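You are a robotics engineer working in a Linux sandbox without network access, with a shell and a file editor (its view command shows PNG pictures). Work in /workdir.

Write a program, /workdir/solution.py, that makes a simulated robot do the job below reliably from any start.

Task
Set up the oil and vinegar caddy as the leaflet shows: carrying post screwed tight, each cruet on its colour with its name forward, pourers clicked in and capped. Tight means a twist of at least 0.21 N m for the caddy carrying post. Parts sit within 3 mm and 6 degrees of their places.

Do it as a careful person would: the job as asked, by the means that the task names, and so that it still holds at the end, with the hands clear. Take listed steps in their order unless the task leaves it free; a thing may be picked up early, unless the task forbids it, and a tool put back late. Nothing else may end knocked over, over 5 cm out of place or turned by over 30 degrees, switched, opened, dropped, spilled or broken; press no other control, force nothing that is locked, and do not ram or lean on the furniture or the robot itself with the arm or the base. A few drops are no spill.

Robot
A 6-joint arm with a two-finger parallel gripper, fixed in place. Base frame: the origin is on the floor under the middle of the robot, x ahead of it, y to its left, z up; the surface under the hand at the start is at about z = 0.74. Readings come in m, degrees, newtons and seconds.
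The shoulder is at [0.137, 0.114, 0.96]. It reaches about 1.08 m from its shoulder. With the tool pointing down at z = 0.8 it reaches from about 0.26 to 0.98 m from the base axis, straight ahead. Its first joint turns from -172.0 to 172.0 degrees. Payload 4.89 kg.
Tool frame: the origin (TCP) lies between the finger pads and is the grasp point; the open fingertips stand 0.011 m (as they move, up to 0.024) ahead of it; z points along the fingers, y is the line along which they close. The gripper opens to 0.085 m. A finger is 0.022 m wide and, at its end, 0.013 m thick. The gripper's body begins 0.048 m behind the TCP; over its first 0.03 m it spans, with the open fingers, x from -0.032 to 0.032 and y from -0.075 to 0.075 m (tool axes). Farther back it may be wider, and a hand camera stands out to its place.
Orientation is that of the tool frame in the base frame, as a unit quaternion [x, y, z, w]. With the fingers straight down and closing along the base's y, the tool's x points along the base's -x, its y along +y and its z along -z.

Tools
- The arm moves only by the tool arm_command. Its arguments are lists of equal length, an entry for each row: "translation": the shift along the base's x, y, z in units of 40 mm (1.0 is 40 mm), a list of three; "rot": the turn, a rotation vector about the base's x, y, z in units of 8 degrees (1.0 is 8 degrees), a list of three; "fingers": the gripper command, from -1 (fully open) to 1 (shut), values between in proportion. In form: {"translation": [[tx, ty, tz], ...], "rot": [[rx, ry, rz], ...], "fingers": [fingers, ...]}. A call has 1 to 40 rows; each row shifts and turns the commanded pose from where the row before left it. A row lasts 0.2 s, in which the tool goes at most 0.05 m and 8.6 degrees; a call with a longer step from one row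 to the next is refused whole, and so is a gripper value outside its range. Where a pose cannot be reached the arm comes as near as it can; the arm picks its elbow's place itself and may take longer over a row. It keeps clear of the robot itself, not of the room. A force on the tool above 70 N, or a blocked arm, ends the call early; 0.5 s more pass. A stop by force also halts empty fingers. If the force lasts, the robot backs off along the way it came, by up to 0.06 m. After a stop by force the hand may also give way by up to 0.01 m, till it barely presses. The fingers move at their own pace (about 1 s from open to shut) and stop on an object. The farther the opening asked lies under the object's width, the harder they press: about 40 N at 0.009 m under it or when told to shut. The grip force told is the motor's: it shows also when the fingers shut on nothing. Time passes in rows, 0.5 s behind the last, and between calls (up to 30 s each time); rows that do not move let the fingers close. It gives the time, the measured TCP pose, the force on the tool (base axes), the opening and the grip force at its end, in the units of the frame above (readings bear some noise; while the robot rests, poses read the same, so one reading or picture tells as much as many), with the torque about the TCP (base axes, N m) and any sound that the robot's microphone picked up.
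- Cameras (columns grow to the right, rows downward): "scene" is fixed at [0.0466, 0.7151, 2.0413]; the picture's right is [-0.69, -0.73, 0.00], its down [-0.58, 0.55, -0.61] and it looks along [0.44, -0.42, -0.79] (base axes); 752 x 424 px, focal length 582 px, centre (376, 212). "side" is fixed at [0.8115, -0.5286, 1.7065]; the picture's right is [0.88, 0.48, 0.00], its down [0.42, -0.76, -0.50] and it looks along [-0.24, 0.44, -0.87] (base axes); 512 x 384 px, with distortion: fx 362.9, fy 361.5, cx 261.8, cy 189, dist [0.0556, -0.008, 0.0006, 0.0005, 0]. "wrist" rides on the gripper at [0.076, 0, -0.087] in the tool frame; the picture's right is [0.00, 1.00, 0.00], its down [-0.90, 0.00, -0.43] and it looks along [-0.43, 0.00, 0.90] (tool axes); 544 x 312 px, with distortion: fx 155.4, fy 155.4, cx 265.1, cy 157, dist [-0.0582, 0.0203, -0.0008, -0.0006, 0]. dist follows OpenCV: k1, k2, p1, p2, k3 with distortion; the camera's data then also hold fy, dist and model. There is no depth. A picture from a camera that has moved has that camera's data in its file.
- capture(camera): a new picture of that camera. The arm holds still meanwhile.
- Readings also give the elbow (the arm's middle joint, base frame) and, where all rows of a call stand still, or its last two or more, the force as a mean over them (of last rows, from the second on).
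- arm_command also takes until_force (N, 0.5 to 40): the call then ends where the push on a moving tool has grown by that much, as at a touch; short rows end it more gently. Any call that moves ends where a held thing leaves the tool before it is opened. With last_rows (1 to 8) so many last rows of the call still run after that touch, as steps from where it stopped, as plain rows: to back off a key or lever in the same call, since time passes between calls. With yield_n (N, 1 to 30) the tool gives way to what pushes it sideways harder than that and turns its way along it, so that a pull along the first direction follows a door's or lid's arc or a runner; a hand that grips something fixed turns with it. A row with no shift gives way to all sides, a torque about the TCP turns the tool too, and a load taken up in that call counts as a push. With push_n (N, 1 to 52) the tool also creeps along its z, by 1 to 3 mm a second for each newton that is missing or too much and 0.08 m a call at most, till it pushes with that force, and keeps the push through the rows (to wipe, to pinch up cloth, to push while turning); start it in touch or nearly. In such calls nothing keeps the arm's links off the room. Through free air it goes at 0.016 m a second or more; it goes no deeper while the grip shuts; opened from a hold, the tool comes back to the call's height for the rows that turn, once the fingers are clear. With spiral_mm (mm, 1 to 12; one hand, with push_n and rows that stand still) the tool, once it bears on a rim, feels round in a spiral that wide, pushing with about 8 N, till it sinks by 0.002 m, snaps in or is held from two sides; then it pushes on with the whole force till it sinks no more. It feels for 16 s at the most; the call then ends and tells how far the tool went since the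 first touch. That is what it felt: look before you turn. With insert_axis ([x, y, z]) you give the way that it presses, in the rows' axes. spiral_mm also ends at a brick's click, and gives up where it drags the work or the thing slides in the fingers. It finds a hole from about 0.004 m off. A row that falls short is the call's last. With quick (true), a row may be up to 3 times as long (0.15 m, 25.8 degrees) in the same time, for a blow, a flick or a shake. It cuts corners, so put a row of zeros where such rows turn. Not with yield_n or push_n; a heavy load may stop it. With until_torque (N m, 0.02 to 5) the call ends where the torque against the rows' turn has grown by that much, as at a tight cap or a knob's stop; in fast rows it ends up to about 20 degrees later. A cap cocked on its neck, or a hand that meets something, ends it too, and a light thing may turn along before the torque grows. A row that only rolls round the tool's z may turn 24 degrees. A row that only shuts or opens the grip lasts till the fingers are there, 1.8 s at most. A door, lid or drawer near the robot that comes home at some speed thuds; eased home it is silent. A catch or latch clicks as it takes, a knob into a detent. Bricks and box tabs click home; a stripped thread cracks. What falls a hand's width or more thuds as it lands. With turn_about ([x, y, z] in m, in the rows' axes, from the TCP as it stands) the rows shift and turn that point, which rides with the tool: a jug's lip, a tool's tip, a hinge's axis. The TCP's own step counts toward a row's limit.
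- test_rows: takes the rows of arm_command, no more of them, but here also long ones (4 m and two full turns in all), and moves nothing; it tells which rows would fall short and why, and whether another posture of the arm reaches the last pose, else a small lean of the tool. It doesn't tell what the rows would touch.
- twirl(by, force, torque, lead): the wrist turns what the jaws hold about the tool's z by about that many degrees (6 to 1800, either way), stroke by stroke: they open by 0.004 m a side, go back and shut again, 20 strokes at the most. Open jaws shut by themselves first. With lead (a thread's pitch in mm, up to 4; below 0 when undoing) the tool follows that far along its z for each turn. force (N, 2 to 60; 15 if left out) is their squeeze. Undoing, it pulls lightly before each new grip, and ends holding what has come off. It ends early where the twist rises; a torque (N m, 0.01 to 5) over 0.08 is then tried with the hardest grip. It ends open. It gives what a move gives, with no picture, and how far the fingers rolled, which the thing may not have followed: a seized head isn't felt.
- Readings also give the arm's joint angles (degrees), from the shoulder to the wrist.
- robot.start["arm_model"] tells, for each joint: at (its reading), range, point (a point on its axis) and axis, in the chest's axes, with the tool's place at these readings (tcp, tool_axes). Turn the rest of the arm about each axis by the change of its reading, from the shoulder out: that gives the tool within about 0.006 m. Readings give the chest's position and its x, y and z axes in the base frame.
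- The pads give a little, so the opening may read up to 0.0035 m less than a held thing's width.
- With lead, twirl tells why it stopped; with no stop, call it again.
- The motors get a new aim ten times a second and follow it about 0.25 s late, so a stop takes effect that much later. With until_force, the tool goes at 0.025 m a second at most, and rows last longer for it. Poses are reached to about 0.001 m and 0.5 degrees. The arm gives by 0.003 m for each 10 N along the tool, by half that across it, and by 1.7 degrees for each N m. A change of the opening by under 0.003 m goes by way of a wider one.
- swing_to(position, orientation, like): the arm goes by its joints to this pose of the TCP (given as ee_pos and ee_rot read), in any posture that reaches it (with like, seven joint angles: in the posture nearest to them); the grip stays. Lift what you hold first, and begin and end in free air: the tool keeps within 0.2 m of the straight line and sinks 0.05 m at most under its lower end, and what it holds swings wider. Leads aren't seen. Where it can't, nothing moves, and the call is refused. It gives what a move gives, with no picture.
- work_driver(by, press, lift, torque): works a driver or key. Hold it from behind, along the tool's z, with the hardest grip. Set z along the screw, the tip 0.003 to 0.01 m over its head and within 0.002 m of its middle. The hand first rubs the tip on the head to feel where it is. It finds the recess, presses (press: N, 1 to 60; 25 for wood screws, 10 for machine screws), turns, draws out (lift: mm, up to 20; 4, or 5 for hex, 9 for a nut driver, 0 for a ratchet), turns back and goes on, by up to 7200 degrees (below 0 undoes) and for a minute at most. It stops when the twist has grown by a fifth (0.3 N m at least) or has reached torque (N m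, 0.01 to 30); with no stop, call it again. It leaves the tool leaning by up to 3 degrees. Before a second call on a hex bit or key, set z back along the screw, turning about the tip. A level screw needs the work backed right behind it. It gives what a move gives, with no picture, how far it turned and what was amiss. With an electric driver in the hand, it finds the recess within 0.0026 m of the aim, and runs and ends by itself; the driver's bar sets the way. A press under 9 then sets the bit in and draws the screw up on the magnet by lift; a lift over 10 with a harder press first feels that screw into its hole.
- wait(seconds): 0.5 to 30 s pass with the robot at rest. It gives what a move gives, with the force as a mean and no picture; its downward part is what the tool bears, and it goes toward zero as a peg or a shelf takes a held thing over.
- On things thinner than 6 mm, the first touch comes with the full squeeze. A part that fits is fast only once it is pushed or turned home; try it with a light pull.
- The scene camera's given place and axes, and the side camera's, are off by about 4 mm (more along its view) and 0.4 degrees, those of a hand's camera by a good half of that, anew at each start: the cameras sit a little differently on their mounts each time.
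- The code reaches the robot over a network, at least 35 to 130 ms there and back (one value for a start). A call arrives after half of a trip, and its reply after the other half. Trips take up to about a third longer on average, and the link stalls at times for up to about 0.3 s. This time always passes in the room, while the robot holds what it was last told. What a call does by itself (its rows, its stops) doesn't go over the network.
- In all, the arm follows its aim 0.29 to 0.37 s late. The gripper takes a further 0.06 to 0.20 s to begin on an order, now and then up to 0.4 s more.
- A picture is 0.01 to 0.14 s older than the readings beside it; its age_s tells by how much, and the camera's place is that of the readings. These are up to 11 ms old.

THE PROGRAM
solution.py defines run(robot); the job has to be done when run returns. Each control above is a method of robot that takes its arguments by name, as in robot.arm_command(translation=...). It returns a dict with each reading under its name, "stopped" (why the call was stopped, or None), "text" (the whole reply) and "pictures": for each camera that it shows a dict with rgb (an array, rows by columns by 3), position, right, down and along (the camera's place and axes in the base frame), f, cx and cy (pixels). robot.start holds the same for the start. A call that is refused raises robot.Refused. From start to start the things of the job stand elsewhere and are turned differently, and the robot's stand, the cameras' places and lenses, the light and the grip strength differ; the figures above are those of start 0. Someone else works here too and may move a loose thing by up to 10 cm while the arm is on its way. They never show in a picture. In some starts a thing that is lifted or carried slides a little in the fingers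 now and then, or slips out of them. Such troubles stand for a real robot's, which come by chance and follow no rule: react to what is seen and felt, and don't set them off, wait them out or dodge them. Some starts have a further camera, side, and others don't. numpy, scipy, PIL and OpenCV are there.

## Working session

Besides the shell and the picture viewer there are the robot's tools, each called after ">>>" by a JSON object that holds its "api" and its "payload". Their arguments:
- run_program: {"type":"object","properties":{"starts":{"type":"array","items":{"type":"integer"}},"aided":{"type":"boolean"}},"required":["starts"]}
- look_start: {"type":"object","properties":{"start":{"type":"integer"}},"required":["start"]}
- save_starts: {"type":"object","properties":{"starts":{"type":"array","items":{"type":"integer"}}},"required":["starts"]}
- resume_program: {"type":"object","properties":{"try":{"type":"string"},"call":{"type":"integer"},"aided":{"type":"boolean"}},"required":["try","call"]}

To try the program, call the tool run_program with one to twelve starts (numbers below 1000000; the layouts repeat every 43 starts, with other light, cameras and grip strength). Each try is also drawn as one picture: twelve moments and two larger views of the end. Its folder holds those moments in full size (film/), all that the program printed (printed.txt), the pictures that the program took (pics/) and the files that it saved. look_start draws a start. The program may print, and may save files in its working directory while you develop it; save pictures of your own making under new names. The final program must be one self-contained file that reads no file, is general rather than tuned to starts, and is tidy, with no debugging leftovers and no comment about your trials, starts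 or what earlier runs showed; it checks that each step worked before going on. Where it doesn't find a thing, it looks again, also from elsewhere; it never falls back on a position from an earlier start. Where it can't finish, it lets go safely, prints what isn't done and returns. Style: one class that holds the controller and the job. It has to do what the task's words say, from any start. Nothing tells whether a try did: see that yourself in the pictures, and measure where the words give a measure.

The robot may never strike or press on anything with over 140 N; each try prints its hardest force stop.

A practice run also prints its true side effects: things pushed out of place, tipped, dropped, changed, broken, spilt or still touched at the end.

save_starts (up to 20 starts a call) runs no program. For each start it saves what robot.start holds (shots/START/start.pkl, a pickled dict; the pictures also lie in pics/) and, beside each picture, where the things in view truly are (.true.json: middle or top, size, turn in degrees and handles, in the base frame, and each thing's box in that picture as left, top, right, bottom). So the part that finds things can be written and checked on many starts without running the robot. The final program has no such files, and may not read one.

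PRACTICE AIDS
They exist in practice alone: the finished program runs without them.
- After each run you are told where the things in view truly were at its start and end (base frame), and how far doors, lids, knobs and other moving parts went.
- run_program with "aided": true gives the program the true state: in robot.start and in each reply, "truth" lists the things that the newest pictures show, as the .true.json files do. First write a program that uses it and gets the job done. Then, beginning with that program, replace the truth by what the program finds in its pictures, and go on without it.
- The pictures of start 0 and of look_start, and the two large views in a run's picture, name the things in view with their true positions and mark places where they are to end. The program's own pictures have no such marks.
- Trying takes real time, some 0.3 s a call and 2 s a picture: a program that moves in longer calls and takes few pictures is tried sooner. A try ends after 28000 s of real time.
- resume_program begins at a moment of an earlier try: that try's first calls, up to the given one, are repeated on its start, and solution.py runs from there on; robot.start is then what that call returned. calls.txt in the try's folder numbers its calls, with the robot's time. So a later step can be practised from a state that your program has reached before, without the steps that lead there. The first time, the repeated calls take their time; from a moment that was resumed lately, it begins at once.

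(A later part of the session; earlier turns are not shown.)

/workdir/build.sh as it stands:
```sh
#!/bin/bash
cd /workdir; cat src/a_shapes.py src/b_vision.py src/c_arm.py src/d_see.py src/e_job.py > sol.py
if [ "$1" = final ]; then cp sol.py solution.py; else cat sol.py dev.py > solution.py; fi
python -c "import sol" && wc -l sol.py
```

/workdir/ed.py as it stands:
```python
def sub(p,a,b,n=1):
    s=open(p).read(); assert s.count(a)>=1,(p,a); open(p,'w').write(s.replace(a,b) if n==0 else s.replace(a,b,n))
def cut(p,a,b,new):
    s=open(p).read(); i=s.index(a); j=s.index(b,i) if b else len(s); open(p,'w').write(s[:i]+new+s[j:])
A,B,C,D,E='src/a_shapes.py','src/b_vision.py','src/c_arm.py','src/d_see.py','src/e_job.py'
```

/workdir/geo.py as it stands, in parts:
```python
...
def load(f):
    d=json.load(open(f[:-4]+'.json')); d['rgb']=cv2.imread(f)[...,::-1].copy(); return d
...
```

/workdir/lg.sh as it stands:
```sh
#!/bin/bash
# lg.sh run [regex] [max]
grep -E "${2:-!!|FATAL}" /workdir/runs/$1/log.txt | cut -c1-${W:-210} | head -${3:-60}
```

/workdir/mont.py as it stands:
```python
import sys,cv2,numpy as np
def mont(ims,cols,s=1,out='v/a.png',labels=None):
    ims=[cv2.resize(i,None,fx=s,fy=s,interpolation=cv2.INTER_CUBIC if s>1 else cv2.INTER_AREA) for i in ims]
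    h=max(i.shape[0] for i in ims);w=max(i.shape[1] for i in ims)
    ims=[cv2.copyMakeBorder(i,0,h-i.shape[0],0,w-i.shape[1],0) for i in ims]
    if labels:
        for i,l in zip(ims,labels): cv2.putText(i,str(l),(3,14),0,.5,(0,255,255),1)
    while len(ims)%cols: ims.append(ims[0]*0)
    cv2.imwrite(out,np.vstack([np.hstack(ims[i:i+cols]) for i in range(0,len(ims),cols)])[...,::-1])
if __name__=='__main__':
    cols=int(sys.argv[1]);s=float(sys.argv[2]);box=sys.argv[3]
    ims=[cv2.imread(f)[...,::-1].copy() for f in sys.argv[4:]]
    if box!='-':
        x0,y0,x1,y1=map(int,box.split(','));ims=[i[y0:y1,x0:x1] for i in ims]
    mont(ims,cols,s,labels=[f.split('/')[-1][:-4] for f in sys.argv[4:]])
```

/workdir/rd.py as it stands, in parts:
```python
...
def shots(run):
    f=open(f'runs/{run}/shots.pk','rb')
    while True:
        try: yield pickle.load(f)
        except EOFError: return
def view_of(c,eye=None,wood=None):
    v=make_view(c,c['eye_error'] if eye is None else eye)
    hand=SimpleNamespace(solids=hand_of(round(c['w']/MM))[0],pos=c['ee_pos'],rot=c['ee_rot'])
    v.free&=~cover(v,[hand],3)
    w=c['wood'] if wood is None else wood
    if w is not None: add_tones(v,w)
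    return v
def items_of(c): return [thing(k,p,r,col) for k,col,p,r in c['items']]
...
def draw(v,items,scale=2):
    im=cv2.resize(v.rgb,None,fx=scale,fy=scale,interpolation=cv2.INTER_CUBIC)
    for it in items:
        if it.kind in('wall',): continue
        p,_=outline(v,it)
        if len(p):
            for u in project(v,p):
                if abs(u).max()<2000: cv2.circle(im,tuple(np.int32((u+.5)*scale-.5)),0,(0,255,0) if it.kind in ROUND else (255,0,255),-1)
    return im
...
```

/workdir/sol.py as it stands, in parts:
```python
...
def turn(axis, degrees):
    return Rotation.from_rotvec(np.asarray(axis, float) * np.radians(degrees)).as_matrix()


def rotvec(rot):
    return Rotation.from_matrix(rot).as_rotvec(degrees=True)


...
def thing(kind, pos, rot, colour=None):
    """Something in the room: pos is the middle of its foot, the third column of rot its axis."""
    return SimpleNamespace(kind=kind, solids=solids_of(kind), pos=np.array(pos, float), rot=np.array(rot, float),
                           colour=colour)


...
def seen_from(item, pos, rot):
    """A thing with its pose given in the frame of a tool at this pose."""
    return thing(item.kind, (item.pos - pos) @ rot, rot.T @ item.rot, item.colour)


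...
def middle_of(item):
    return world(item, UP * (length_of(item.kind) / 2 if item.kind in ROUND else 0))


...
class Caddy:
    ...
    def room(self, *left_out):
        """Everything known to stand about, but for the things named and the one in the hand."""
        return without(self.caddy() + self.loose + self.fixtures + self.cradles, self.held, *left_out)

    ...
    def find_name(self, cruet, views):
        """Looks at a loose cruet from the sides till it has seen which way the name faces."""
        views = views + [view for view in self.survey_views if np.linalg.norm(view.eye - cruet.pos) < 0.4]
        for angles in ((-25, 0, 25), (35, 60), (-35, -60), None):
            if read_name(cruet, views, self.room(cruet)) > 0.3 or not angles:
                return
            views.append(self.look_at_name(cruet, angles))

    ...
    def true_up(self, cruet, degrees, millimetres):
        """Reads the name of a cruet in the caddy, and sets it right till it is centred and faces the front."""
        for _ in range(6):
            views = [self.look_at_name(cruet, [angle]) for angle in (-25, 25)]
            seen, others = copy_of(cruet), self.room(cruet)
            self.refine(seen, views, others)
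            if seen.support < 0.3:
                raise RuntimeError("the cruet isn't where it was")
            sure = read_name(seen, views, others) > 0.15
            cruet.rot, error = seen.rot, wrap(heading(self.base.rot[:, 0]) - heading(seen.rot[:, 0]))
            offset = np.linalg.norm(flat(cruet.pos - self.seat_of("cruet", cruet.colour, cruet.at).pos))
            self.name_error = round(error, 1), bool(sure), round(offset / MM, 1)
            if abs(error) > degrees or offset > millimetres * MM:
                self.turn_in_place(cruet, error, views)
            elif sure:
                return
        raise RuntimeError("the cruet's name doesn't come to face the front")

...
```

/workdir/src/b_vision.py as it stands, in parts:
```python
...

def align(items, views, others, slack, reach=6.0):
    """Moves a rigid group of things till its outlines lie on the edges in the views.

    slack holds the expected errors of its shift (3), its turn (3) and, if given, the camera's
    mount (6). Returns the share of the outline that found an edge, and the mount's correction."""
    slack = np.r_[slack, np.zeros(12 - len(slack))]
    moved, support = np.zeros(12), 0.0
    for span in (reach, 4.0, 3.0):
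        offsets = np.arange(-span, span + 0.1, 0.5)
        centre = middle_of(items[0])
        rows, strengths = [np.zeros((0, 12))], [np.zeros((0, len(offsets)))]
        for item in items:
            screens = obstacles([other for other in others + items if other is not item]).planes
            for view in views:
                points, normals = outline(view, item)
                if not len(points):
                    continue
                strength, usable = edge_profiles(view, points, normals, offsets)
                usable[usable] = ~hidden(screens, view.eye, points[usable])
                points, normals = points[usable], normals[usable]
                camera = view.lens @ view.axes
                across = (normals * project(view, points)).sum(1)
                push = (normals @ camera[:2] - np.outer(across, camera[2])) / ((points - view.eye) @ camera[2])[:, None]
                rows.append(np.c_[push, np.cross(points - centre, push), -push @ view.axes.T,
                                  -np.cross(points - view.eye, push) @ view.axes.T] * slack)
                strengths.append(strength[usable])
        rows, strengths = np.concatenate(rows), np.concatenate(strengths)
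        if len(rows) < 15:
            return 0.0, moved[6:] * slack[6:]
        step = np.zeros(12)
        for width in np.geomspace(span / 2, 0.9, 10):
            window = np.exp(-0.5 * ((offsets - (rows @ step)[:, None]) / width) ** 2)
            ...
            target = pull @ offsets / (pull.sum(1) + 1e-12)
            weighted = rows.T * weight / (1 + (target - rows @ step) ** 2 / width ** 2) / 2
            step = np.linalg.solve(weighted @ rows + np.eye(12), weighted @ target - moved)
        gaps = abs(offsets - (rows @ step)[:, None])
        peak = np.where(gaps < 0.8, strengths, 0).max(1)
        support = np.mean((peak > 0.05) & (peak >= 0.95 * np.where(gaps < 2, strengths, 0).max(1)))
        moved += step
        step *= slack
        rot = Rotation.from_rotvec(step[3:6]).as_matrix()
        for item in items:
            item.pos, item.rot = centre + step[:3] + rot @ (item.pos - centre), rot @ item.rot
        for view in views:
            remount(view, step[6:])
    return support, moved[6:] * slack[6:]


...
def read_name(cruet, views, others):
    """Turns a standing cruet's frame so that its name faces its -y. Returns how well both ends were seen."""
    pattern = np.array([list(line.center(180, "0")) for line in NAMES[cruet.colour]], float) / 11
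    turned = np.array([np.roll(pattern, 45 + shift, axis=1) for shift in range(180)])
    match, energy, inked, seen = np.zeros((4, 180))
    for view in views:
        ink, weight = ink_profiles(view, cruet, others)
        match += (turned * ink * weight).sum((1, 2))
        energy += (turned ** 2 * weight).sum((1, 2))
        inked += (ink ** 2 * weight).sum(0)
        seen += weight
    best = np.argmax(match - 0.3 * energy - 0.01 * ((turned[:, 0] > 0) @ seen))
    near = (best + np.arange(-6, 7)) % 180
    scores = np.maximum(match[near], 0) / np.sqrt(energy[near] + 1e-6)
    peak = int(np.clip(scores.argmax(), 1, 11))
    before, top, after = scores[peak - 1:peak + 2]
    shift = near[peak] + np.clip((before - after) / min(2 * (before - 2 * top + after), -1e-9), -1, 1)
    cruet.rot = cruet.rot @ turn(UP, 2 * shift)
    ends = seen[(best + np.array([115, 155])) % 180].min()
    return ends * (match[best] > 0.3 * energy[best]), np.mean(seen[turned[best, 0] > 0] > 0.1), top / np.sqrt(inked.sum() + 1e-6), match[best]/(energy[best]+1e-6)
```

```bash
cd /workdir && python3 - <<'E'
from ed import *
cut(B,"    ends = seen[(best",None,'''    share = np.mean(seen[turned[best, 0] > 0] > 0.1)
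    return share > 0.7 and match[best] > 0.3 * energy[best] and top > 0.45 * np.sqrt(inked.sum())
''')
sub(B,"Returns how well both ends were seen.","Returns whether the name showed well.")
sub(E,"if read_name(cruet, views, self.room(cruet)) > 0.3 or not angles:","if read_name(cruet, views, self.room(cruet)) or not angles:")
sub(E,"sure = read_name(seen, views, others) > 0.15","sure = read_name(seen, views, others)")
E
./build.sh; W=230 ./lg.sh 020_start5 '.' 400 | awk -F'[][|]' '$2>=323 && $2<=745' | grep -v "^ *\[.*mount (" | head -120
```

```text
1696 sol.py
[323|85] true_up (np.float64(-1.5), True, np.float64(0.9)) cruet-yellow@[664.4 281.6 823. ] t0 L0.76 S0.96 err[ 0.4 -1.4 -0. ] t0 dyaw 1.3
[327|87] inspect cruet-blue@[785.2 465.4 801. ] t0 L0.71 S0.99 err[ 0.2 -0.6 -0. ] t0 dyaw -5.0
[327|87] find_name cruet-blue@[785.2 465.4 801. ] t0 L0.71 S0.99 err[ 0.2 -0.6 -0. ] t0 dyaw 0.1
[334|88] pick cruet gap 12 tilt 0 w 24.9 F 30.9 inhand [  0.7   0.  128. ]
[336|88] !! mount RuntimeError('the cruet slipped out of the fingers')  send
[382|109] survey 10 loose, fixtures ['wall', 'leaflet', 'holder'] cpu 102
[386|111] inspect cruet-blue@[786.1 465.4 801. ] t0 L0.65 S0.96 err[ 2.1 -0.6 -0. ] t0 dyaw -15.0
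[388|112] find_name cruet-blue@[786.1 465.4 801. ] t0 L0.65 S0.96 err[ 2.1 -0.6 -0. ] t0 dyaw -4.0
[395|113] pick cruet gap 12 tilt 0 w 24.6 F 31.0 inhand [ -0.4   0.  126.6]
[399|114]    held cruet-blue@[735.6 188.1 967. ] t12 L0.00 S0.00 err[0.6 0.1 0. ] t12 dyaw -4.3
[402|114]      .  {'until_force': 4} [646.7 164.7 934.1] F [-0.3, -1.0, -0.9] w 0.0241 
[403|114]      .  {'until_force': 4} [646.6 164.6 893.9] F [0.3, 0.0, -0.2] w 0.0241 
[404|114]      .  {'until_force': 4} [646.8 164.6 888.4] F [-0.6, 0.2, 0.6] w 0.0241 stopped in row 10: touch
[409|114]      .  {'until_force': 3} [647.2 163.5 888.4] F [0.7, 0.1, 0.0] w 0.0241 stopped in row 7: touch
[409|114] reseat [ 0.7 -1.1 -0.2]
[412|114] set_in ('cruet', 'blue', 60) click False fast True base@[655.4 224.  776. ] t0 L0.00 S0.00 err[ 0.4 -0.  -0. ] t0 dyaw -0.1
[416|116] check_seat off [ 1.3 -0.6  0.1] cruet-blue@[648.4 164.  823. ] t0 L0.55 S0.89 err[ 1.4 -0.   0. ] t0 dyaw -3.9
[420|118] true_up (np.float64(-1.7), True, np.float64(1.4)) cruet-blue@[648.4 164.  823. ] t0 L0.65 S0.89 err[ 1.4 -0.  -0. ] t0 dyaw -2.5
[424|120] inspect cruet-red@[631.3 461.3 801. ] t0 L0.73 S0.90 err[ 0.3 -0.7 -0. ] t0 dyaw -44.0
[430|123] find_name cruet-red@[631.3 461.3 801. ] t0 L0.73 S0.90 err[ 0.3 -0.7 -0. ] t0 dyaw -2.0
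[437|124] pick cruet gap 12 tilt 0 w 24.3 F 31.1 inhand [ -1.1   0.  127.3]
[441|125]    held cruet-red@[731.4 148.  968.1] t12 L0.00 S0.00 err[ 1.4 -0.   3.1] t10 dyaw -2.7
[444|125]      .  {'until_force': 4} [637.3  99.4 934.6] F [-0.1, -0.1, -1.0] w 0.0243 
[445|125]      .  {'until_force': 4} [637.4  99.2 930.1] F [-0.1, -0.2, 0.0] w 0.0243 stopped in row 8: touch
[446|125]      .  {'push_n': 8, 'spiral_mm': 4, 'insert_axis': [0, 0, -1]} [637.6  95.1 928. ] F [1.1, -0.4, 6.6] w 0.0243 went: [0.0003, -0.0042, -0.002]
[447|125]      .  {'push_n': 8, 'spiral_mm': 4, 'insert_axis': [0, 0, -1]} [635.4  92.8 926.4] F [3.0, -3.5, 7.6] w 0.0243 went: [-0.0025, -0.0022, -0.0016]
[447|125] !! set_in RuntimeError("the cruet doesn't go in")  set_in
[452|125]      .  {'until_force': 2} [631.2 462.2 869.9] F [0.1, -1.0, 1.1] w 0.0243 stopped in row 23: touch
[455|125] put_down cruet [631.3 461.2 740. ]
[498|146] survey 9 loose, fixtures ['wall', 'leaflet', 'holder'] cpu 140
[502|148] inspect cruet-red@[626.2 476.1 801. ] t0 L0.66 S0.90 err[ 1.2 -0.9 -0. ] t0 dyaw 54.0
[506|150] find_name cruet-red@[626.2 476.1 801. ] t0 L0.66 S0.90 err[ 1.2 -0.9 -0. ] t0 dyaw -1.3
[513|151] pick cruet gap 12 tilt 0 w 24.8 F 30.7 inhand [ -0.8   0.  127.1]
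[517|152]    held cruet-red@[731.2 147.7 968.4] t12 L0.00 S0.00 err[ 1.2 -0.3  0.4] t12 dyaw -0.9
[520|152]      .  {'until_force': 4} [636.3  98.4 934.6] F [0.8, 0.6, -0.9] w 0.0248 
[521|152]      .  {'until_force': 4} [636.2  97.8 894.4] F [-0.3, -0.3, -0.7] w 0.0248 
[522|152]      .  {'until_force': 4} [637.1  98.7 888.9] F [-0.1, 0.6, 0.2] w 0.0248 stopped in row 9: touch
[527|152]      .  {'until_force': 3} [636.   97.9 889.1] F [-0.6, 0.1, -0.3] w 0.0248 stopped in row 6: touch
[527|152] reseat [-0.7 -0.1 -0. ]
[530|152] set_in ('cruet', 'red', 127) click False fast True base@[655.  223.8 776. ] t0 L0.00 S0.00 err[-0.  -0.2 -0. ] t0 dyaw -0.1
[534|154] check_seat off [-0.1 -0.4  0.1] cruet-red@[637.4  97.8 823.1] t0 L0.66 S0.84 err[ 1.4 -0.2  0.1] t0 dyaw -1.3
[538|156] true_up (np.float64(-1.5), True, np.float64(0.4)) cruet-red@[637.4  97.8 823. ] t0 L0.66 S0.84 err[ 1.4 -0.2 -0. ] t0 dyaw 0.3
[544|159] inspect pourer@[554.3  63.4 764. ] t0 L0.86 S0.79 err[ 1.3 -0.6 -0. ] t0
[551|160] pick pourer gap 12 tilt 0 w 23.5 F 31.3 inhand [ 0.2  0.  40.4]
[555|161]    held pourer@[741.8 298.6 977. ] t12 L0.00 S0.00 err[ 0.8  0.6 -0. ] t12
[558|161]      .  {'until_force': 4} [674.1 349.6 933.7] F [-0.5, 1.3, 0.7] w 0.0235 
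[559|161]      .  {'until_force': 4} [674.1 349.5 910.5] F [-0.8, 0.6, 0.8] w 0.0235 heard: snap | stopped in row 27: touch
[562|161] set_in ('pourer', 'green', -127) click True fast False base@[655.6 223.7 776. ] t0 L0.00 S0.00 err[ 0.6 -0.3 -0. ] t0 dyaw -0.2
[566|163] check_seat off [-0.1  0.2  1. ] pourer-green@[673.4 348.8 894.9] t0 L0.69 S0.70 err[ 1.4 -0.2  0.9] t0
[566|163] make_fast pourer click True
[572|166] inspect pourer@[ 623.  -161.5  764. ] t0 L0.81 S0.83 err[ 15.  188.5  -0. ] t0
[579|167] pick pourer gap 12 tilt 0 w 23.8 F 31.0 inhand [ 0.2  0.  40.7]
[583|168]    held pourer@[737.  259.5 975.9] t12 L0.00 S0.00 err[ 65.  -89.5  81.9] t0
[586|168]      .  {'until_force': 4} [664.5 282.5 934.6] F [0.4, 0.0, -1.1] w 0.0238 
[587|168]      .  {'until_force': 4} [664.7 282.9 911. ] F [0.5, 0.1, -1.5] w 0.0238 heard: snap | stopped in row 27: touch
[590|168] set_in ('pourer', 'yellow', -60) click True fast False base@[655.2 224.  776. ] t1 L0.00 S0.00 err[ 0.2 -0.  -0. ] t0 dyaw -0.2
[594|170] check_seat off [-0.4  0.2  1. ] pourer-yellow@[663.7 281.7 894.9] t1 L0.59 S0.88 err[ -8.3 -67.3   0.9] t0
[594|170] make_fast pourer click True
[600|173] inspect pourer@[ 834.7 -175.8  764. ] t0 L0.87 S0.77 err[ 1.7 -0.8 -0. ] t0
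[607|174] pick pourer gap 12 tilt 0 w 23.8 F 30.5 inhand [-0.3  0.  40.6]
[611|175]    held pourer@[726.8 189.1 977.2] t12 L0.00 S0.00 err[0.8 0.1 4.2] t11
[614|175]      .  {'until_force': 4} [647.5 163.7 934.7] F [-0.5, -0.1, -0.1] w 0.0238 
[615|175]      .  {'until_force': 4} [647.5 164.5 914.5] F [0.6, -0.3, 1.2] w 0.0238 heard: snap | stopped in row 23: touch
[618|175] set_in ('pourer', 'blue', 60) click True fast False base@[655.1 224.1 776. ] t2 L0.00 S0.00 err[ 0.1  0.1 -0. ] t0 dyaw -0.2
[622|177] check_seat off [-0.3  0.1  1.3] pourer-blue@[647.8 163.5 895.1] t2 L0.72 S0.84 err[ 0.8 -0.5  1.1] t0
[622|177] make_fast pourer click True
[628|180] inspect pourer@[ 609.7 -350.   764. ] t0 L0.85 S0.85 err[ 1.7 -0.  -0. ] t0
[635|181] pick pourer gap 12 tilt 0 w 24.0 F 31.0 inhand [ 0.4  0.  40.2]
[639|182]    held pourer@[718.8 148.2 976.8] t12 L0.00 S0.00 err[ 0.8  0.2 -0.2] t12
[642|182]      .  {'until_force': 4} [636.8  97.4 932. ] F [-0.3, 0.1, 0.0] w 0.024 
[643|182]      .  {'until_force': 4} [637.5  97.7 910.5] F [-0.3, 0.3, 0.7] w 0.024 heard: snap | stopped in row 26: touch
[646|182] set_in ('pourer', 'red', 127) click True fast False base@[655.3 223.9 776. ] t5 L0.00 S0.00 err[ 0.3 -0.1 -0. ] t0 dyaw -0.2
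[650|184] check_seat off [0.2 0.3 2.6] pourer-red@[636.9  96.6 894.9] t7 L0.62 S0.77 err[ 0.9 -0.4  0.9] t0
[650|184] make_fast pourer click True
[654|186] inspect cap@[691.6   5.9 754.5] t0 L0.80 S0.88 err[ 1.6 -0.1  0.5] t0
[661|187] pick cap gap 12 tilt 0 w 15.9 F 30.7 inhand [ 0.7  0.  31.1]
[665|188]    held cap@[721.4 299.2 984. ] t1 L0.00 S0.00 err[ 1.4  0.2 -0. ] t1
[668|188]      .  {'until_force': 4} [673.7 349.6 949.1] F [-0.4, 0.2, 0.3] w 0.0159 
[669|188]      .  {'until_force': 4} [674.3 349.7 926.3] F [-0.8, -0.1, -0.2] w 0.0159 stopped in row 27: touch
[670|188]      .  {'push_n': 6, 'spiral_mm': 4, 'insert_axis': [0, 0, -1]} [673.8 350.  926.4] F [0.8, 0.6, 5.3] w 0.0159 went: [-0.0003, 0.0002, 0.0]
[671|188]      .  {'push_n': 6, 'spiral_mm': 4, 'insert_axis': [0, 0, -1]} [674.4 351.  926.3] F [-0.3, -1.3, 6.6] w 0.0159 went: [0.0003, 0.001, 0.0001]
[671|188] !! set_in RuntimeError("the cap doesn't go in")  set_in
[676|188]      .  {'until_force': 2} [692.1   5.9 771. ] F [0.4, 1.4, 0.1] w 0.0159 stopped in row 26: touch
[679|188] put_down cap [691.7   5.8 740. ]
[722|209] survey 4 loose, fixtures ['wall', 'leaflet', 'holder'] cpu 186
    base@[655.2 223.1 776. ] t26 L0.00 S0.00 err[ 0.2 -1.9 -0. ] t0 dyaw 0.2
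[726|211] inspect cap@[ 557.6 -223.3  754.5] t0 L0.77 S1.00 err[ 1.6 -0.3  0.5] t0
[733|212] pick cap gap 12 tilt 0 w 15.9 F 30.8 inhand [-0.1  0.  32.6]
[737|213]    held cap@[723.3 302.5 980.1] t1 L0.00 S0.00 err[2.3 0.5 0.1] t1
[740|213]      .  {'until_force': 4} [675.8 359.1 941.9] F [-0.4, -1.2, 6.8] w 0.0156 stopped in row 4: touch
[741|213]      .  {'push_n': 6, 'spiral_mm': 4, 'insert_axis': [0, 0, -1]} [676.5 360.2 942.2] F [-1.3, -1.5, 7.5] w 0.0156 went: [0.0009, 0.0009, 0.0]
[742|213]      .  {'push_n': 6, 'spiral_mm': 4, 'insert_axis': [0, 0, -1]} [676.2 359.8 942.3] F [-0.1, -0.9, 6.2] w 0.0156 went: [-0.0007, -0.0001, 0.0]
[742|213] !! set_in RuntimeError("the cap doesn't go in")  set_in
[745|213]      .  {} [ 559.3 -223.1  807.9] F [0.1, -0.1, -0.2] w 0.0001 heard: thud | stopped in row 28: the held thing left the tool
[745|213] !! put_down RuntimeError('the cap slipped out of the fingers')  send
    base@[655.  220.3 776. ] t43 L0.00 S0.00 err[-0.  -4.7 -0. ] t0 dyaw 0.8
    base@[655.  220.3 776. ] t43 L0.00 S0.00 err[-0.  -4.7 -0. ] t0 dyaw 0.8
    base@[655.  220.3 776. ] t43 L0.00 S0.00 err[-0.  -3.7 -0. ] t0 dyaw 0.8
```

```bash
cd /workdir && cat held.sh; for r in 01[5-9] 020; do grep -H " held " runs/${r}_start*/log.txt; done | python3 -c "
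import sys,re,numpy as np
n=0
for l in sys.stdin:
    m=re.search(r'runs/(\S+)/log.txt:\[(\d+)\|(\d+)\]\s+held (\S+)@\[.*?\] t(\d+) .*err\[(.*?)\] t(\d+)',l)
    if not m: continue
    e=np.array(m[6].split(),float); n+=1
    if np.linalg.norm(e)<30 and (np.linalg.norm(e[:2])>2.8 or abs(e[2])>1.8 or abs(int(m[5])-int(m[7]))>1): print(m[1],m[2],m[3],m[4],e,m[5],m[7])
print(n)"
```

```text
#!/bin/bash
grep -H "held " runs/$1*/log.txt | python3 -c "
import sys,re
n=0
for l in sys.stdin:
    m=re.search(r't(\d+) L.*err\[(.*)\] t(\d+)',l)
    if not m: continue
    e=[float(x) for x in m[2].split()]; n+=1
    if (max(map(abs,e))>1.8 or abs(int(m[1])-int(m[3]))>1) and max(map(abs,e))<40: print(l.strip().replace('runs/','').replace('/log.txt','').replace('L0.00 S0.00',''))
print(n)"
020_start16 527 137 pourer [ 0.8 -0.  -0. ] 59 64
020_start23 607 164 pourer [1.4 0.3 1.2] 38 44
020_start30 508 135 pourer [ 1.4  0.5 -0. ] 43 40
020_start5 441 125 cruet-red [ 1.4 -0.   3.1] 12 10
020_start5 611 175 pourer [0.8 0.1 4.2] 12 11
200
```

```bash
cd /workdir && W=220 ./lg.sh 020_start30 '.' 400 | awk -F'[][|]' '$2>=225 && $2<=345' | head -60; W=220 ./lg.sh 020_start30 'set_in \(' 400 | cut -c1-170;  W=220 ./lg.sh 020_start23 '.' 400 | awk -F'[][|]' '$2>=538 && $2<=600'
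```

```text
[228|70] inspect cruet-yellow@[629.8 661.4 800.1] t0 L0.85 S0.92 err[-0.2  1.4 -0.9] t0 dyaw 112.0
[234|73] find_name cruet-yellow@[629.8 661.4 800.1] t0 L0.85 S0.92 err[-0.2  1.4 -0.9] t0 dyaw -3.3
[241|74] pick cruet gap 12 tilt 0 w 24.6 F 39.4 inhand [ -1.    0.  127.7]
[245|75]    held cruet-yellow@[807.9 204.8 965.1] t12 L0.00 S0.00 err[-0.1  0.8 -0.9] t12 dyaw -3.2
[248|75]      .  {'until_force': 4} [716.6 227.2 933. ] F [0.7, 0.7, -1.4] w 0.0246 
[249|75]      .  {'until_force': 4} [717.7 227.2 892.7] F [-0.3, -0.2, -0.8] w 0.0246 
[250|75]      .  {'until_force': 4} [716.6 226.6 888.7] F [0.3, 0.9, -0.9] w 0.0246 stopped in row 9: touch
[255|75]      .  {'until_force': 3} [716.8 225.1 888.3] F [-0.9, 0.2, 0.9] w 0.0246 stopped in row 8: touch
[255|75] reseat [-0.  -1.2 -0.5]
[258|75] set_in ('cruet', 'yellow', -60) click False fast True base@[716.2 167.7 775.1] t0 L0.00 S0.00 err[-0.8  1.7 -0.9] t0 dyaw 0.4
[262|77] check_seat off [-0.8 -1.2  0.6] cruet-yellow@[717.6 226.7 822.8] t0 L0.84 S0.88 err[ 0.6  1.7 -0.2] t0 dyaw -3.7
[273|80] pick cruet gap 12 tilt 0 w 24.8 F 40.1 inhand [  1.    0.  127.5]
[278|80]      .  {'until_force': 3} [719.8 228.7 888.5] F [-1.6, 0.8, 0.1] w 0.0248 stopped in row 5: touch
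[278|80] reseat [ 0.5  0.3 -0.1]
[281|80] turn_in_place (np.float64(-14.2), True, np.float64(1.5))
[285|82] true_up (np.float64(1.0), True, np.float64(0.0)) cruet-yellow@[718.4 227.8 822.1] t0 L0.85 S0.60 err[-0.6 -0.2 -0.9] t0 dyaw -0.6
[285|82] mount ('cruet', 'yellow', -60) t 773.7 cpu 72
[289|84] inspect cruet-blue@[695.5 519.  800.1] t0 L0.31 S0.90 err[-0.5  1.  -0.9] t0 dyaw 11.0
[293|86] find_name cruet-blue@[695.5 519.  800.1] t0 L0.31 S0.90 err[-0.5  1.  -0.9] t0 dyaw -0.3
[300|87] pick cruet gap 12 tilt 0 w 24.3 F 40.2 inhand [ -0.6   0.  127.5]
[304|88]    held cruet-blue@[803.7 133.1 967. ] t12 L0.00 S0.00 err[ 0.7  0.1 -1. ] t12 dyaw -0.9
[307|88]      .  {'until_force': 4} [713.3 108.  933.5] F [-0.1, -1.2, -1.2] w 0.0243 
[308|88]      .  {'until_force': 4} [712.9 108.9 894. ] F [0.7, -1.4, -0.9] w 0.0243 
[309|88]      .  {'until_force': 4} [713.7 107.7 888.7] F [0.2, -0.6, 0.9] w 0.0243 stopped in row 9: touch
[314|88]      .  {'until_force': 3} [715.3 107.4 888.6] F [0.5, 0.0, -0.1] w 0.0243 stopped in row 7: touch
[314|88] reseat [ 0.7 -0.3 -0. ]
[317|88] set_in ('cruet', 'blue', 60) click False fast True base@[716.1 168.  775.1] t0 L0.00 S0.00 err[-0.9  2.  -0.9] t0 dyaw 0.4
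[321|90] check_seat off [ 0.3  0.8 -0.4] cruet-blue@[715.4 108.6 821.7] t0 L0.55 S0.92 err[ 0.4  1.6 -1.3] t0 dyaw 0.2
[332|93] pick cruet gap 12 tilt 0 w 24.8 F 40.3 inhand [ -0.6   0.  126.5]
[338|93]      .  {'until_force': 3} [715.8 108.4 887.7] F [0.9, 0.0, -0.2] w 0.0248 stopped in row 7: touch
[338|93] reseat [1.1 0.9 0.1]
[341|93] turn_in_place (np.float64(2.5), False, np.float64(0.9))
[345|95] true_up (np.float64(0.1), True, np.float64(0.0)) cruet-blue@[715.  107.8 822.1] t0 L0.31 S0.55 err[ 0.  -0.2 -0.9] t0 dyaw -2.7
[345|95] mount ('cruet', 'blue', 60) t 911.1 cpu 81
[95|38] set_in ('pillar', None, -168) click False fast True base@[724.5 170.8 775.1] t0 L0.00 S0.00 err[ 0.5  0.8 -0.9] t0 dyaw 0.4
[123|44] set_in ('pillar', None, 168) click False fast True base@[720.4 168.6 775.1] t0 L0.00 S0.00 err[-0.6  0.6 -0.9] t0 dyaw -0.2
[150|50] set_in ('rail', None, 0) click False fast True base@[717.7 167.2 775.1] t0 L0.00 S0.00 err[-0.3  1.2 -0.9] t0 dyaw -0.4
[182|56] set_in ('post', None, 0) click False fast True base@[716.7 167.3 775.1] t0 L0.00 S0.00 err[-1.3  1.3 -0.9] t0 dyaw -0.4
[216|64] set_in ('cruet', 'green', -127) click False fast True base@[716.2 167.4 775.1] t0 L0.00 S0.00 err[-0.8  1.4 -0.9] t0 dyaw 0.4
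[258|75] set_in ('cruet', 'yellow', -60) click False fast True base@[716.2 167.7 775.1] t0 L0.00 S0.00 err[-0.8  1.7 -0.9] t0 dyaw 0.4
[317|88] set_in ('cruet', 'blue', 60) click False fast True base@[716.1 168.  775.1] t0 L0.00 S0.00 err[-0.9  2.  -0.9] t0 dyaw 0.4
[377|101] set_in ('cruet', 'red', 127) click False fast True base@[715.9 168.3 775.1] t0 L0.00 S0.00 err[-1.1  2.3 -0.9] t0 dyaw 0.3
[409|110] set_in ('pourer', 'green', -127) click True fast False base@[716.  168.2 775.1] t0 L0.00 S0.00 err[-1.   2.2 -0.9] t0 dyaw 0.4
[437|117] set_in ('pourer', 'yellow', -60) click True fast False base@[715.9 168.3 775.1] t0 L0.00 S0.00 err[-1.1  2.3 -0.9] t0 dyaw 0.4
[465|124] set_in ('pourer', 'blue', 60) click True fast False base@[716.2 168.3 775.1] t0 L0.00 S0.00 err[-0.8  2.3 -0.9] t0 dyaw 0.4
[516|135] set_in ('pourer', 'red', 127) click False fast False base@[716.2 168.5 775.1] t1 L0.00 S0.00 err[-0.8  2.5 -0.9] t0 dyaw 0.4
[548|141] set_in ('cap', 'green', -127) click False fast True base@[715.7 167.6 775.1] t2 L0.00 S0.00 err[-1.3  1.6 -0.9] t0 dyaw 0.5
[574|147] set_in ('cap', 'yellow', -60) click False fast True base@[715.6 167.5 775.1] t7 L0.00 S0.00 err[-1.4  1.5 -0.9] t0 dyaw 0.6
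[538|135] check_seat off [-0.   0.1  1.3] pourer-blue@[623.4 -29.1 894.7] t0 L0.84 S0.73 err[ 1.4 -0.1  0.7] t0
[538|135] make_fast pourer click True
[538|135] mount ('pourer', 'blue', 60) t 1352.8 cpu 107
[544|138] inspect cap@[ 612.  -279.5  753.9] t0 L0.82 S0.53 err[108.  -81.5  -0.1] t0
[544|138] !! mount RuntimeError('no pourer is to be seen')  fetch
[590|159] survey 5 loose, fixtures ['wall', 'leaflet', 'holder'] cpu 131
[596|162] inspect pourer@[ 606.1 -278.4  755.6] t66 L0.71 S0.69 err[ 1.1 -0.4  0.6] t69
```

```bash
cd /workdir && W=220 ./lg.sh 020_start29 '.' 400 | grep -v "^\[.*\]      \." | head -40; python3 - <<'E'
from rd import *
from mont import mont
S=list(shots('020_start29'))
ims=[]
for i,c in enumerate(S):
    if c['subject'] and c['subject'][0]=='post' and 'inspect' in c['who'] and len(ims)<3: ims.append(draw(view_of(c),items_of(c),1.3)); print(i)
ims.append(cv2.resize(cv2.imread('shots/29/pics/000_scene.png')[...,::-1],(707,400)) if __import__('os').path.exists('shots/29/pics/000_scene.png') else ims[0])
mont(ims,2)
E
```

```text
[25|13] get_bearings eye [-1.2 -0.7 -2. ] [-2.6 -0.3  0.4] floor 0.7397 wood [ 15.1  26.6 505.6] ['wall', 'leaflet', 'holder']
[71|34] survey 16 loose, fixtures ['wall', 'leaflet', 'holder'] cpu 46
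    post@[653.2  92.1 751.9] t88 L0.71 S0.70 err[ 0.2  1.1 -1.1] t87
    pourer@[ 811.4 -353.7  763.7] t0 L0.86 S0.73 err[ 21.4 155.3  -0.3] t0
    pourer@[ 613.3 -280.4  752.4] t89 L0.76 S0.75 err[0.3 0.6 0.4] t90
[75|36] inspect pillar@[502.7  -4.3 759.7] t0 L0.66 S1.00 err[ 0.7  0.7 -0.3] t0
[82|37] pick pillar gap 12 tilt 0 w 18.0 F 41.0 inhand [-0.1  0.  35.8]
[86|38]    held pillar@[647.5 135.7 910.5] t0 L0.00 S0.00 err[ 0.5 -0.3 -0.5] t0
[95|38] set_in ('pillar', None, -168) click False fast True base@[604.4  35.  775.7] t0 L0.00 S0.00 err[ 0.4  1.  -0.3] t0 dyaw 0.2
[99|40] check_seat off [0.1 0.1 0.1] pillar@[583.7 201.1 781.9] t0 L0.51 S1.00 err[ 0.7  1.1 -0.1] t0
[99|40] mount ('pillar', None, -168) t 211.1 cpu 49
[103|42] inspect pillar@[ 579.7 -254.5  759.7] t0 L0.57 S0.97 err[ 0.7  1.5 -0.3] t0
[110|43] pick pillar gap 7 tilt 0 w 18.2 F 40.5 inhand [-0.9  0.  37. ]
[114|44]    held pillar@[674.6 -66.  906.2] t0 L0.00 S0.00 err[-0.4  0.  -0.8] t0
[122|44] set_in ('pillar', None, 168) click False fast True base@[604.9  34.  775.7] t0 L0.00 S0.00 err[ 0.9  1.  -0.3] t0 dyaw 0.2
[126|46] check_seat off [0.4 0.5 0.2] pillar@[ 626.  -131.9  781.9] t0 L0.62 S1.00 err[ 0.   1.1 -0.1] t0
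[126|46] mount ('pillar', None, 168) t 266.2 cpu 51
[130|48] inspect rail@[747.6  -7.4 757.4] t0 L0.53 S0.75 err[0.6 0.6 0.4] t0 dyaw -0.1
[137|49] pick rail gap 12 tilt 0 w 58.0 F 39.5 inhand [-0.1  0.  15.1]
[141|50]    held rail@[514.7 108.7 913.1] t0 L0.00 S0.00 err[-0.3 -0.3  0.1] t0 dyaw -0.3
[150|50] set_in ('rail', None, 0) click False fast True base@[605.   34.5 775.7] t0 L0.00 S0.00 err[ 1.   1.5 -0.3] t0 dyaw -0.1
[154|52] check_seat off [-0.3  0.1  0.8] rail@[602.9  35.4 798.1] t0 L1.00 S0.74 err[0.9 1.4 0.1] t0 dyaw 0.0
[154|52] mount ('rail', None, 0) t 340.6 cpu 54
[160|55] inspect post@[653.1  92.  752.9] t88 L0.70 S0.60 err[ 0.1  1.  -0.1] t87
[160|55] stand_aside post False
[160|55] !! make_room RuntimeError('there is no room for the hand at the post')  make_room
[206|76] survey 13 loose, fixtures ['wall', 'leaflet', 'holder'] cpu 110
    post@[653.3  92.2 752.3] t87 L0.63 S0.73 err[ 0.3  1.2 -0.7] t87
    pourer@[ 811.6 -353.4  763.7] t0 L0.89 S0.73 err[ 21.6 155.6  -0.3] t0
    pourer@[ 613.3 -280.4  752.5] t89 L0.78 S0.80 err[0.3 0.6 0.5] t90
[212|79] inspect post@[653.   92.  752.7] t87 L0.71 S0.62 err[-0.   1.  -0.3] t87
[212|79] stand_aside post False
[212|79] !! make_room RuntimeError('there is no room for the hand at the post')  make_room
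[258|100] survey 13 loose, fixtures ['wall', 'leaflet', 'holder'] cpu 169
    post@[653.3  92.3 752.3] t87 L0.66 S0.74 err[ 0.3  1.3 -0.7] t87
    pourer@[ 811.4 -353.4  763.7] t0 L0.84 S0.83 err[ 21.4 155.6  -0.3] t0
    pourer@[ 613.5 -280.4  752.2] t89 L0.78 S0.77 err[0.5 0.6 0.2] t90
[264|103] inspect post@[653.1  92.1 753.1] t87 L0.70 S0.62 err[0.1 1.1 0.1] t87
[264|103] stand_aside post False
[264|103] !! make_room RuntimeError('there is no room for the hand at the post')  make_roomTraceback (most recent call last):
  File "<stdin>", line 6, in <module>
  File "/workdir/rd.py", line 22, in draw
    p,_=outline(v,it)
        ~~~~~~~^^^^^^
  File "/workdir/sol.py", line 515, in outline
    points, tangents, depths = edges_of(item.kind)
                               ~~~~~~~~^^^^^^^^^^^
  File "/workdir/sol.py", line 219, in edges_of
    length, width, top = FLAT[kind]
                         ~~~~^^^^^^
KeyError: 'cradle'
```

```bash
cd /workdir && sed -i "s/if it.kind in('wall',): continue/if it.kind in('wall','cradle'): continue/" rd.py && python3 - <<'E'
from rd import *
from mont import mont
S=list(shots('020_start29'))
ims=[]
for i,c in enumerate(S):
    if c['subject'] and c['subject'][0]=='post' and 'inspect' in c['who'] and len(ims)<3: ims.append(draw(view_of(c),items_of(c),1.3)); print(i)
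ims.append(draw(view_of(S[35]),items_of(S[35]),1.3))
mont(ims,2)
E
cat t28.py
```

```text
52
53
54
# grasp planning for logged lying cases and random lying poses
from rd import *
import time,sys
def J(run,n):
    c=[c for i,c in enumerate(shots(run)) if i==n][0]; j=job_of(c,int(run.split('start')[1])); j.cradles=[]
    j.mounted=[i for i in j.loose if covers(j.base,i.pos)]; j.loose=without(j.loose,*j.mounted)
    for i in j.mounted: i.at=min([0,*DISCS.values(),*PINS],key=lambda a:abs(a-local(j.base,i.pos)[0]*1e3))
    return j
def desc(g): return g and f'gap {g.gap*1e3:.1f} open {g.opening*1e3:.0f} z {g.rot[:,2]} cost {g.cost:.1f}'
if __name__=='__main__':
  for run,n,c,h in (('019_start2',240,[.496,-.788],117),('019_start16',262,[.725,-.166],179)):
    j=J(run,n); p=[i for i in j.loose if i.kind=='pourer'][0]
    f,r=resting_poses('pourer',np.array([[*c,0,h,90]]),j.floor); p.pos,p.rot=f[0],r[0]
    goal=j.seat_of('pourer','red',127,True)
    t0=time.time(); print(run,desc(j.grasp_for(p,goal)),time.time()-t0)
    w=j.way_aside(p); print(' aside',w and (desc(w[0]),w[1].pos,w[1].rot[:,2]),time.time()-t0)
    for q in j.loose:
        if q.kind=='cap' and np.linalg.norm(q.pos-p.pos)<.06: w=j.way_aside(q); print(' cap aside',w and (desc(w[0]),(w[0].pos-q.pos)*1e3),time.time()-t0)
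    if w and w[1].kind=='pourer': p.pos,p.rot=w[1].pos,w[1].rot; print(' then',desc(j.grasp_for(p,goal)))
```

View /workdir/v/a.png

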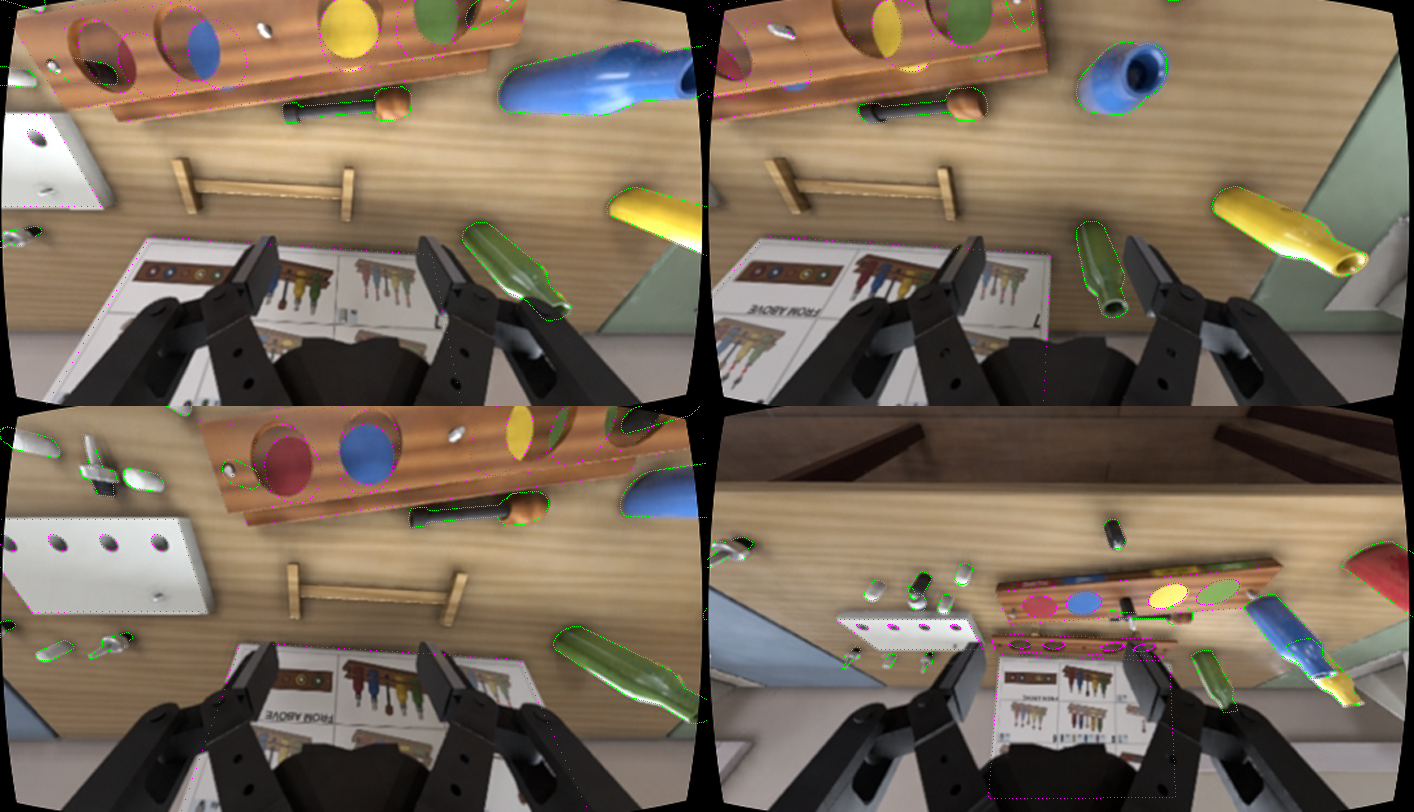

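```bash
cd /workdir && python3 - <<'E'
from ed import *
sub(B,"def align(items, views, others, slack, reach=6.0):","def align(items, views, others, slack, reach=6.0, pivot=None):")
sub(B,'''    slack holds the expected errors of its shift (3), its turn (3) and, if given, the camera's
    mount (6). Returns''','''    slack holds the expected errors of its shift (3) and its turn (3), about a pivot (point, axes) if
    given, and maybe of the camera's mount (6). Returns''')
sub(B,"        centre = middle_of(items[0])\n","        centre, axes = pivot or (middle_of(items[0]), np.eye(3))\n")
sub(B,"rows.append(np.c_[push, np.cross(points - centre, push), -push @ view.axes.T,","rows.append(np.c_[push @ axes, np.cross(points - centre, push) @ axes, -push @ view.axes.T,")
sub(B,"rot = Rotation.from_rotvec(step[3:6]).as_matrix()","rot = Rotation.from_rotvec(axes @ step[3:6]).as_matrix()")
sub(B,"centre + step[:3] + rot @ (item.pos - centre)","centre + axes @ step[:3] + rot @ (item.pos - centre)")
E
./build.sh; cat > t37.py <<'E'
from rd import *
import glob,collections
out=[]
for run in sorted(glob.glob('runs/01[789]_*')+glob.glob('runs/020_*')):
    for i,c in enumerate(shots(run[5:])):
        if c.get('held') and 'set_in' in c.get('who',[]) and abs(c['items'][0][3]@c['items'][0][3].T-np.eye(3)).max()<1e-3: out.append((run[5:],i,c))
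pickle.dump(out,open('held.pk','wb')); print(len(out))
E
python3 t37.py; cat > t38.py <<'E'
from rd import *
import collections
R=collections.defaultdict(list)
rng=np.random.default_rng(0)
for run,i,c in pickle.load(open('held.pk','rb')):
    k,col,p,r=c['held']; v=view_of(c); P,Q=c['ee_pos'],c['ee_rot']
    def fit(slide,ang):
        rr=turn([0,1,0],ang); it=thing(k,P+Q@(rr@p+slide),Q@rr@r,col)
        s,_=align([it],[v],[],[.0005,.0003,.002,.003,.03,0],6,(P,Q)); h=seen_from(it,P,Q)
        return s,(h.pos-p)*1e3,rotvec(h.rot@r.T)[1]
    s,d,a=fit(np.zeros(3),0); s2,d2,a2=fit(np.array([0,0,-.003]),rng.choice([-3,3]))
    R[k].append([s,*d,a,s2,*d2,a2])
    if run=='020_start5' or (k in('cruet','post') and abs(d[0])>1.5): print(run,i,k,col,round(s,2),d,round(a,1),'|',d2,round(a2,1))
for k in R:
    a=np.array(R[k]); print(k,len(a)); print('  med',np.median(a,0)); print('  std',a.std(0))
E
python3 t38.py
```

```text
1696 sol.py
175
017_start0 57 cruet green 0.44 [-1.56  0.16  2.67] -0.7 | [-0.76  0.05 -2.49] -0.3
018_start0 61 cruet green 0.47 [-2.24  0.32  2.89] -1.0 | [-1.5   0.28  2.19] -0.8
018_start0 72 cruet yellow 0.62 [-1.61  0.48  3.12] -0.8 | [-0.05  0.34 -1.63] -0.1
018_start0 96 cruet red 0.83 [-1.57 -0.25  2.77] -0.7 | [-1.13 -0.3  -3.37] -0.4
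018_start4 96 cruet red 0.95 [-1.63  0.02  2.15] -0.8 | [-1.27  0.02  1.68] -0.7
019_start0 57 cruet green 0.45 [-1.88  0.22  2.81] -0.9 | [-0.3   0.08 -1.75] -0.2
019_start16 63 cruet green 0.38 [-5.33 -0.26  3.31] -2.5 | [-0.3   0.    2.37] -0.4
019_start16 105 cruet red 0.68 [-2.17  0.14  2.66] -1.1 | [-1.28  0.14  2.03] -0.8
019_start25 94 cruet blue 0.83 [ 2.08  0.11 -0.74] 0.9 | [ 2.49  0.13 -1.09] 1.0
020_start16 63 cruet green 0.53 [-4.89 -0.28  2.55] -2.3 | [-12.41  -0.37   2.42] -5.8
020_start16 102 cruet red 0.39 [-9.5  -0.34  3.6 ] -4.3 | [ 0.16  0.12 -0.81] -0.0
020_start5 37 pillar None 0.73 [-0.23 -0.05 -0.09] -0.3 | [-0.9  -0.05 -0.22] -1.7
020_start5 43 pillar None 0.94 [-0.18 -0.04  0.77] -0.3 | [-1.88 -0.   -3.05] -3.0
020_start5 49 rail None 0.84 [-0.52 -0.51 -0.38] -0.7 | [-0.52 -0.52 -0.51] -0.5
020_start5 59 post None 0.53 [ 0.33 -0.76 -0.18] 0.1 | [-0.18 -0.77 -0.52] -0.2
020_start5 67 cruet green 0.61 [-1.42 -0.36  0.06] -0.7 | [-0.71 -0.32 -0.71] -0.4
020_start5 80 cruet yellow 0.83 [-0.78 -0.26 -0.93] -0.4 | [-1.05 -0.25 -1.43] -0.6
020_start5 113 cruet blue 0.7 [-1.02 -0.23 -0.62] -0.4 | [-1.21 -0.22 -0.94] -0.5
020_start5 124 cruet red 0.49 [1.81 0.19 1.44] 0.8 | [-6.95  0.12  1.64] -3.3
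020_start5 151 cruet red 0.6 [-1.08  0.11 -0.22] -0.5 | [-0.49  0.1  -0.72] -0.3
020_start5 160 pourer None 0.56 [-0.71 -0.16 -0.86] -0.9 | [ 1.89 -0.24 -3.71] 2.8
020_start5 167 pourer None 0.55 [0.59 0.01 0.59] 0.7 | [ 2.76 -0.06 -3.2 ] 3.9
020_start5 174 pourer None 0.54 [ 0.78 -0.21  1.46] 0.9 | [ 3.17 -0.27 -1.31] 4.3
pillar 38
  med [ 0.73 -0.18  0.    0.   -0.29  0.16 -0.6   0.   -2.98 -1.13]
  std [0.34 0.34 0.05 0.62 0.52 0.36 1.53 0.03 1.26 2.43]
rail 17
  med [ 0.76 -0.29  0.16 -0.38 -0.24  0.74 -0.3   0.18 -1.17 -0.41]
  std [0.13 0.74 0.42 0.81 1.1  0.14 0.67 0.39 1.11 1.31]
post 15
  med [ 0.81  0.18  0.07 -0.2   0.06  0.83  0.54  0.07 -1.07  0.14]
  std [0.11 0.52 0.34 0.56 0.2  0.12 0.64 0.33 0.79 0.28]
cruet 55
  med [ 0.78 -0.7   0.14  0.98 -0.37  0.75 -0.3   0.12 -0.12 -0.27]
  std [0.15 1.7  0.25 1.42 0.77 0.18 2.16 0.25 1.57 0.99]
pourer 39
  med [ 0.56  0.37  0.14  0.42  0.44  0.57  1.23  0.08 -2.65  1.72]
  std [0.13 0.52 0.19 0.99 0.67 0.13 2.38 0.19 2.45 3.28]
cap 11
  med [ 0.83  0.    0.02 -1.15  0.    0.68 -0.44  0.   -1.7  -1.28]
  std [0.34 0.19 0.01 0.63 0.31 0.4  1.23 0.01 1.34 2.38]
```

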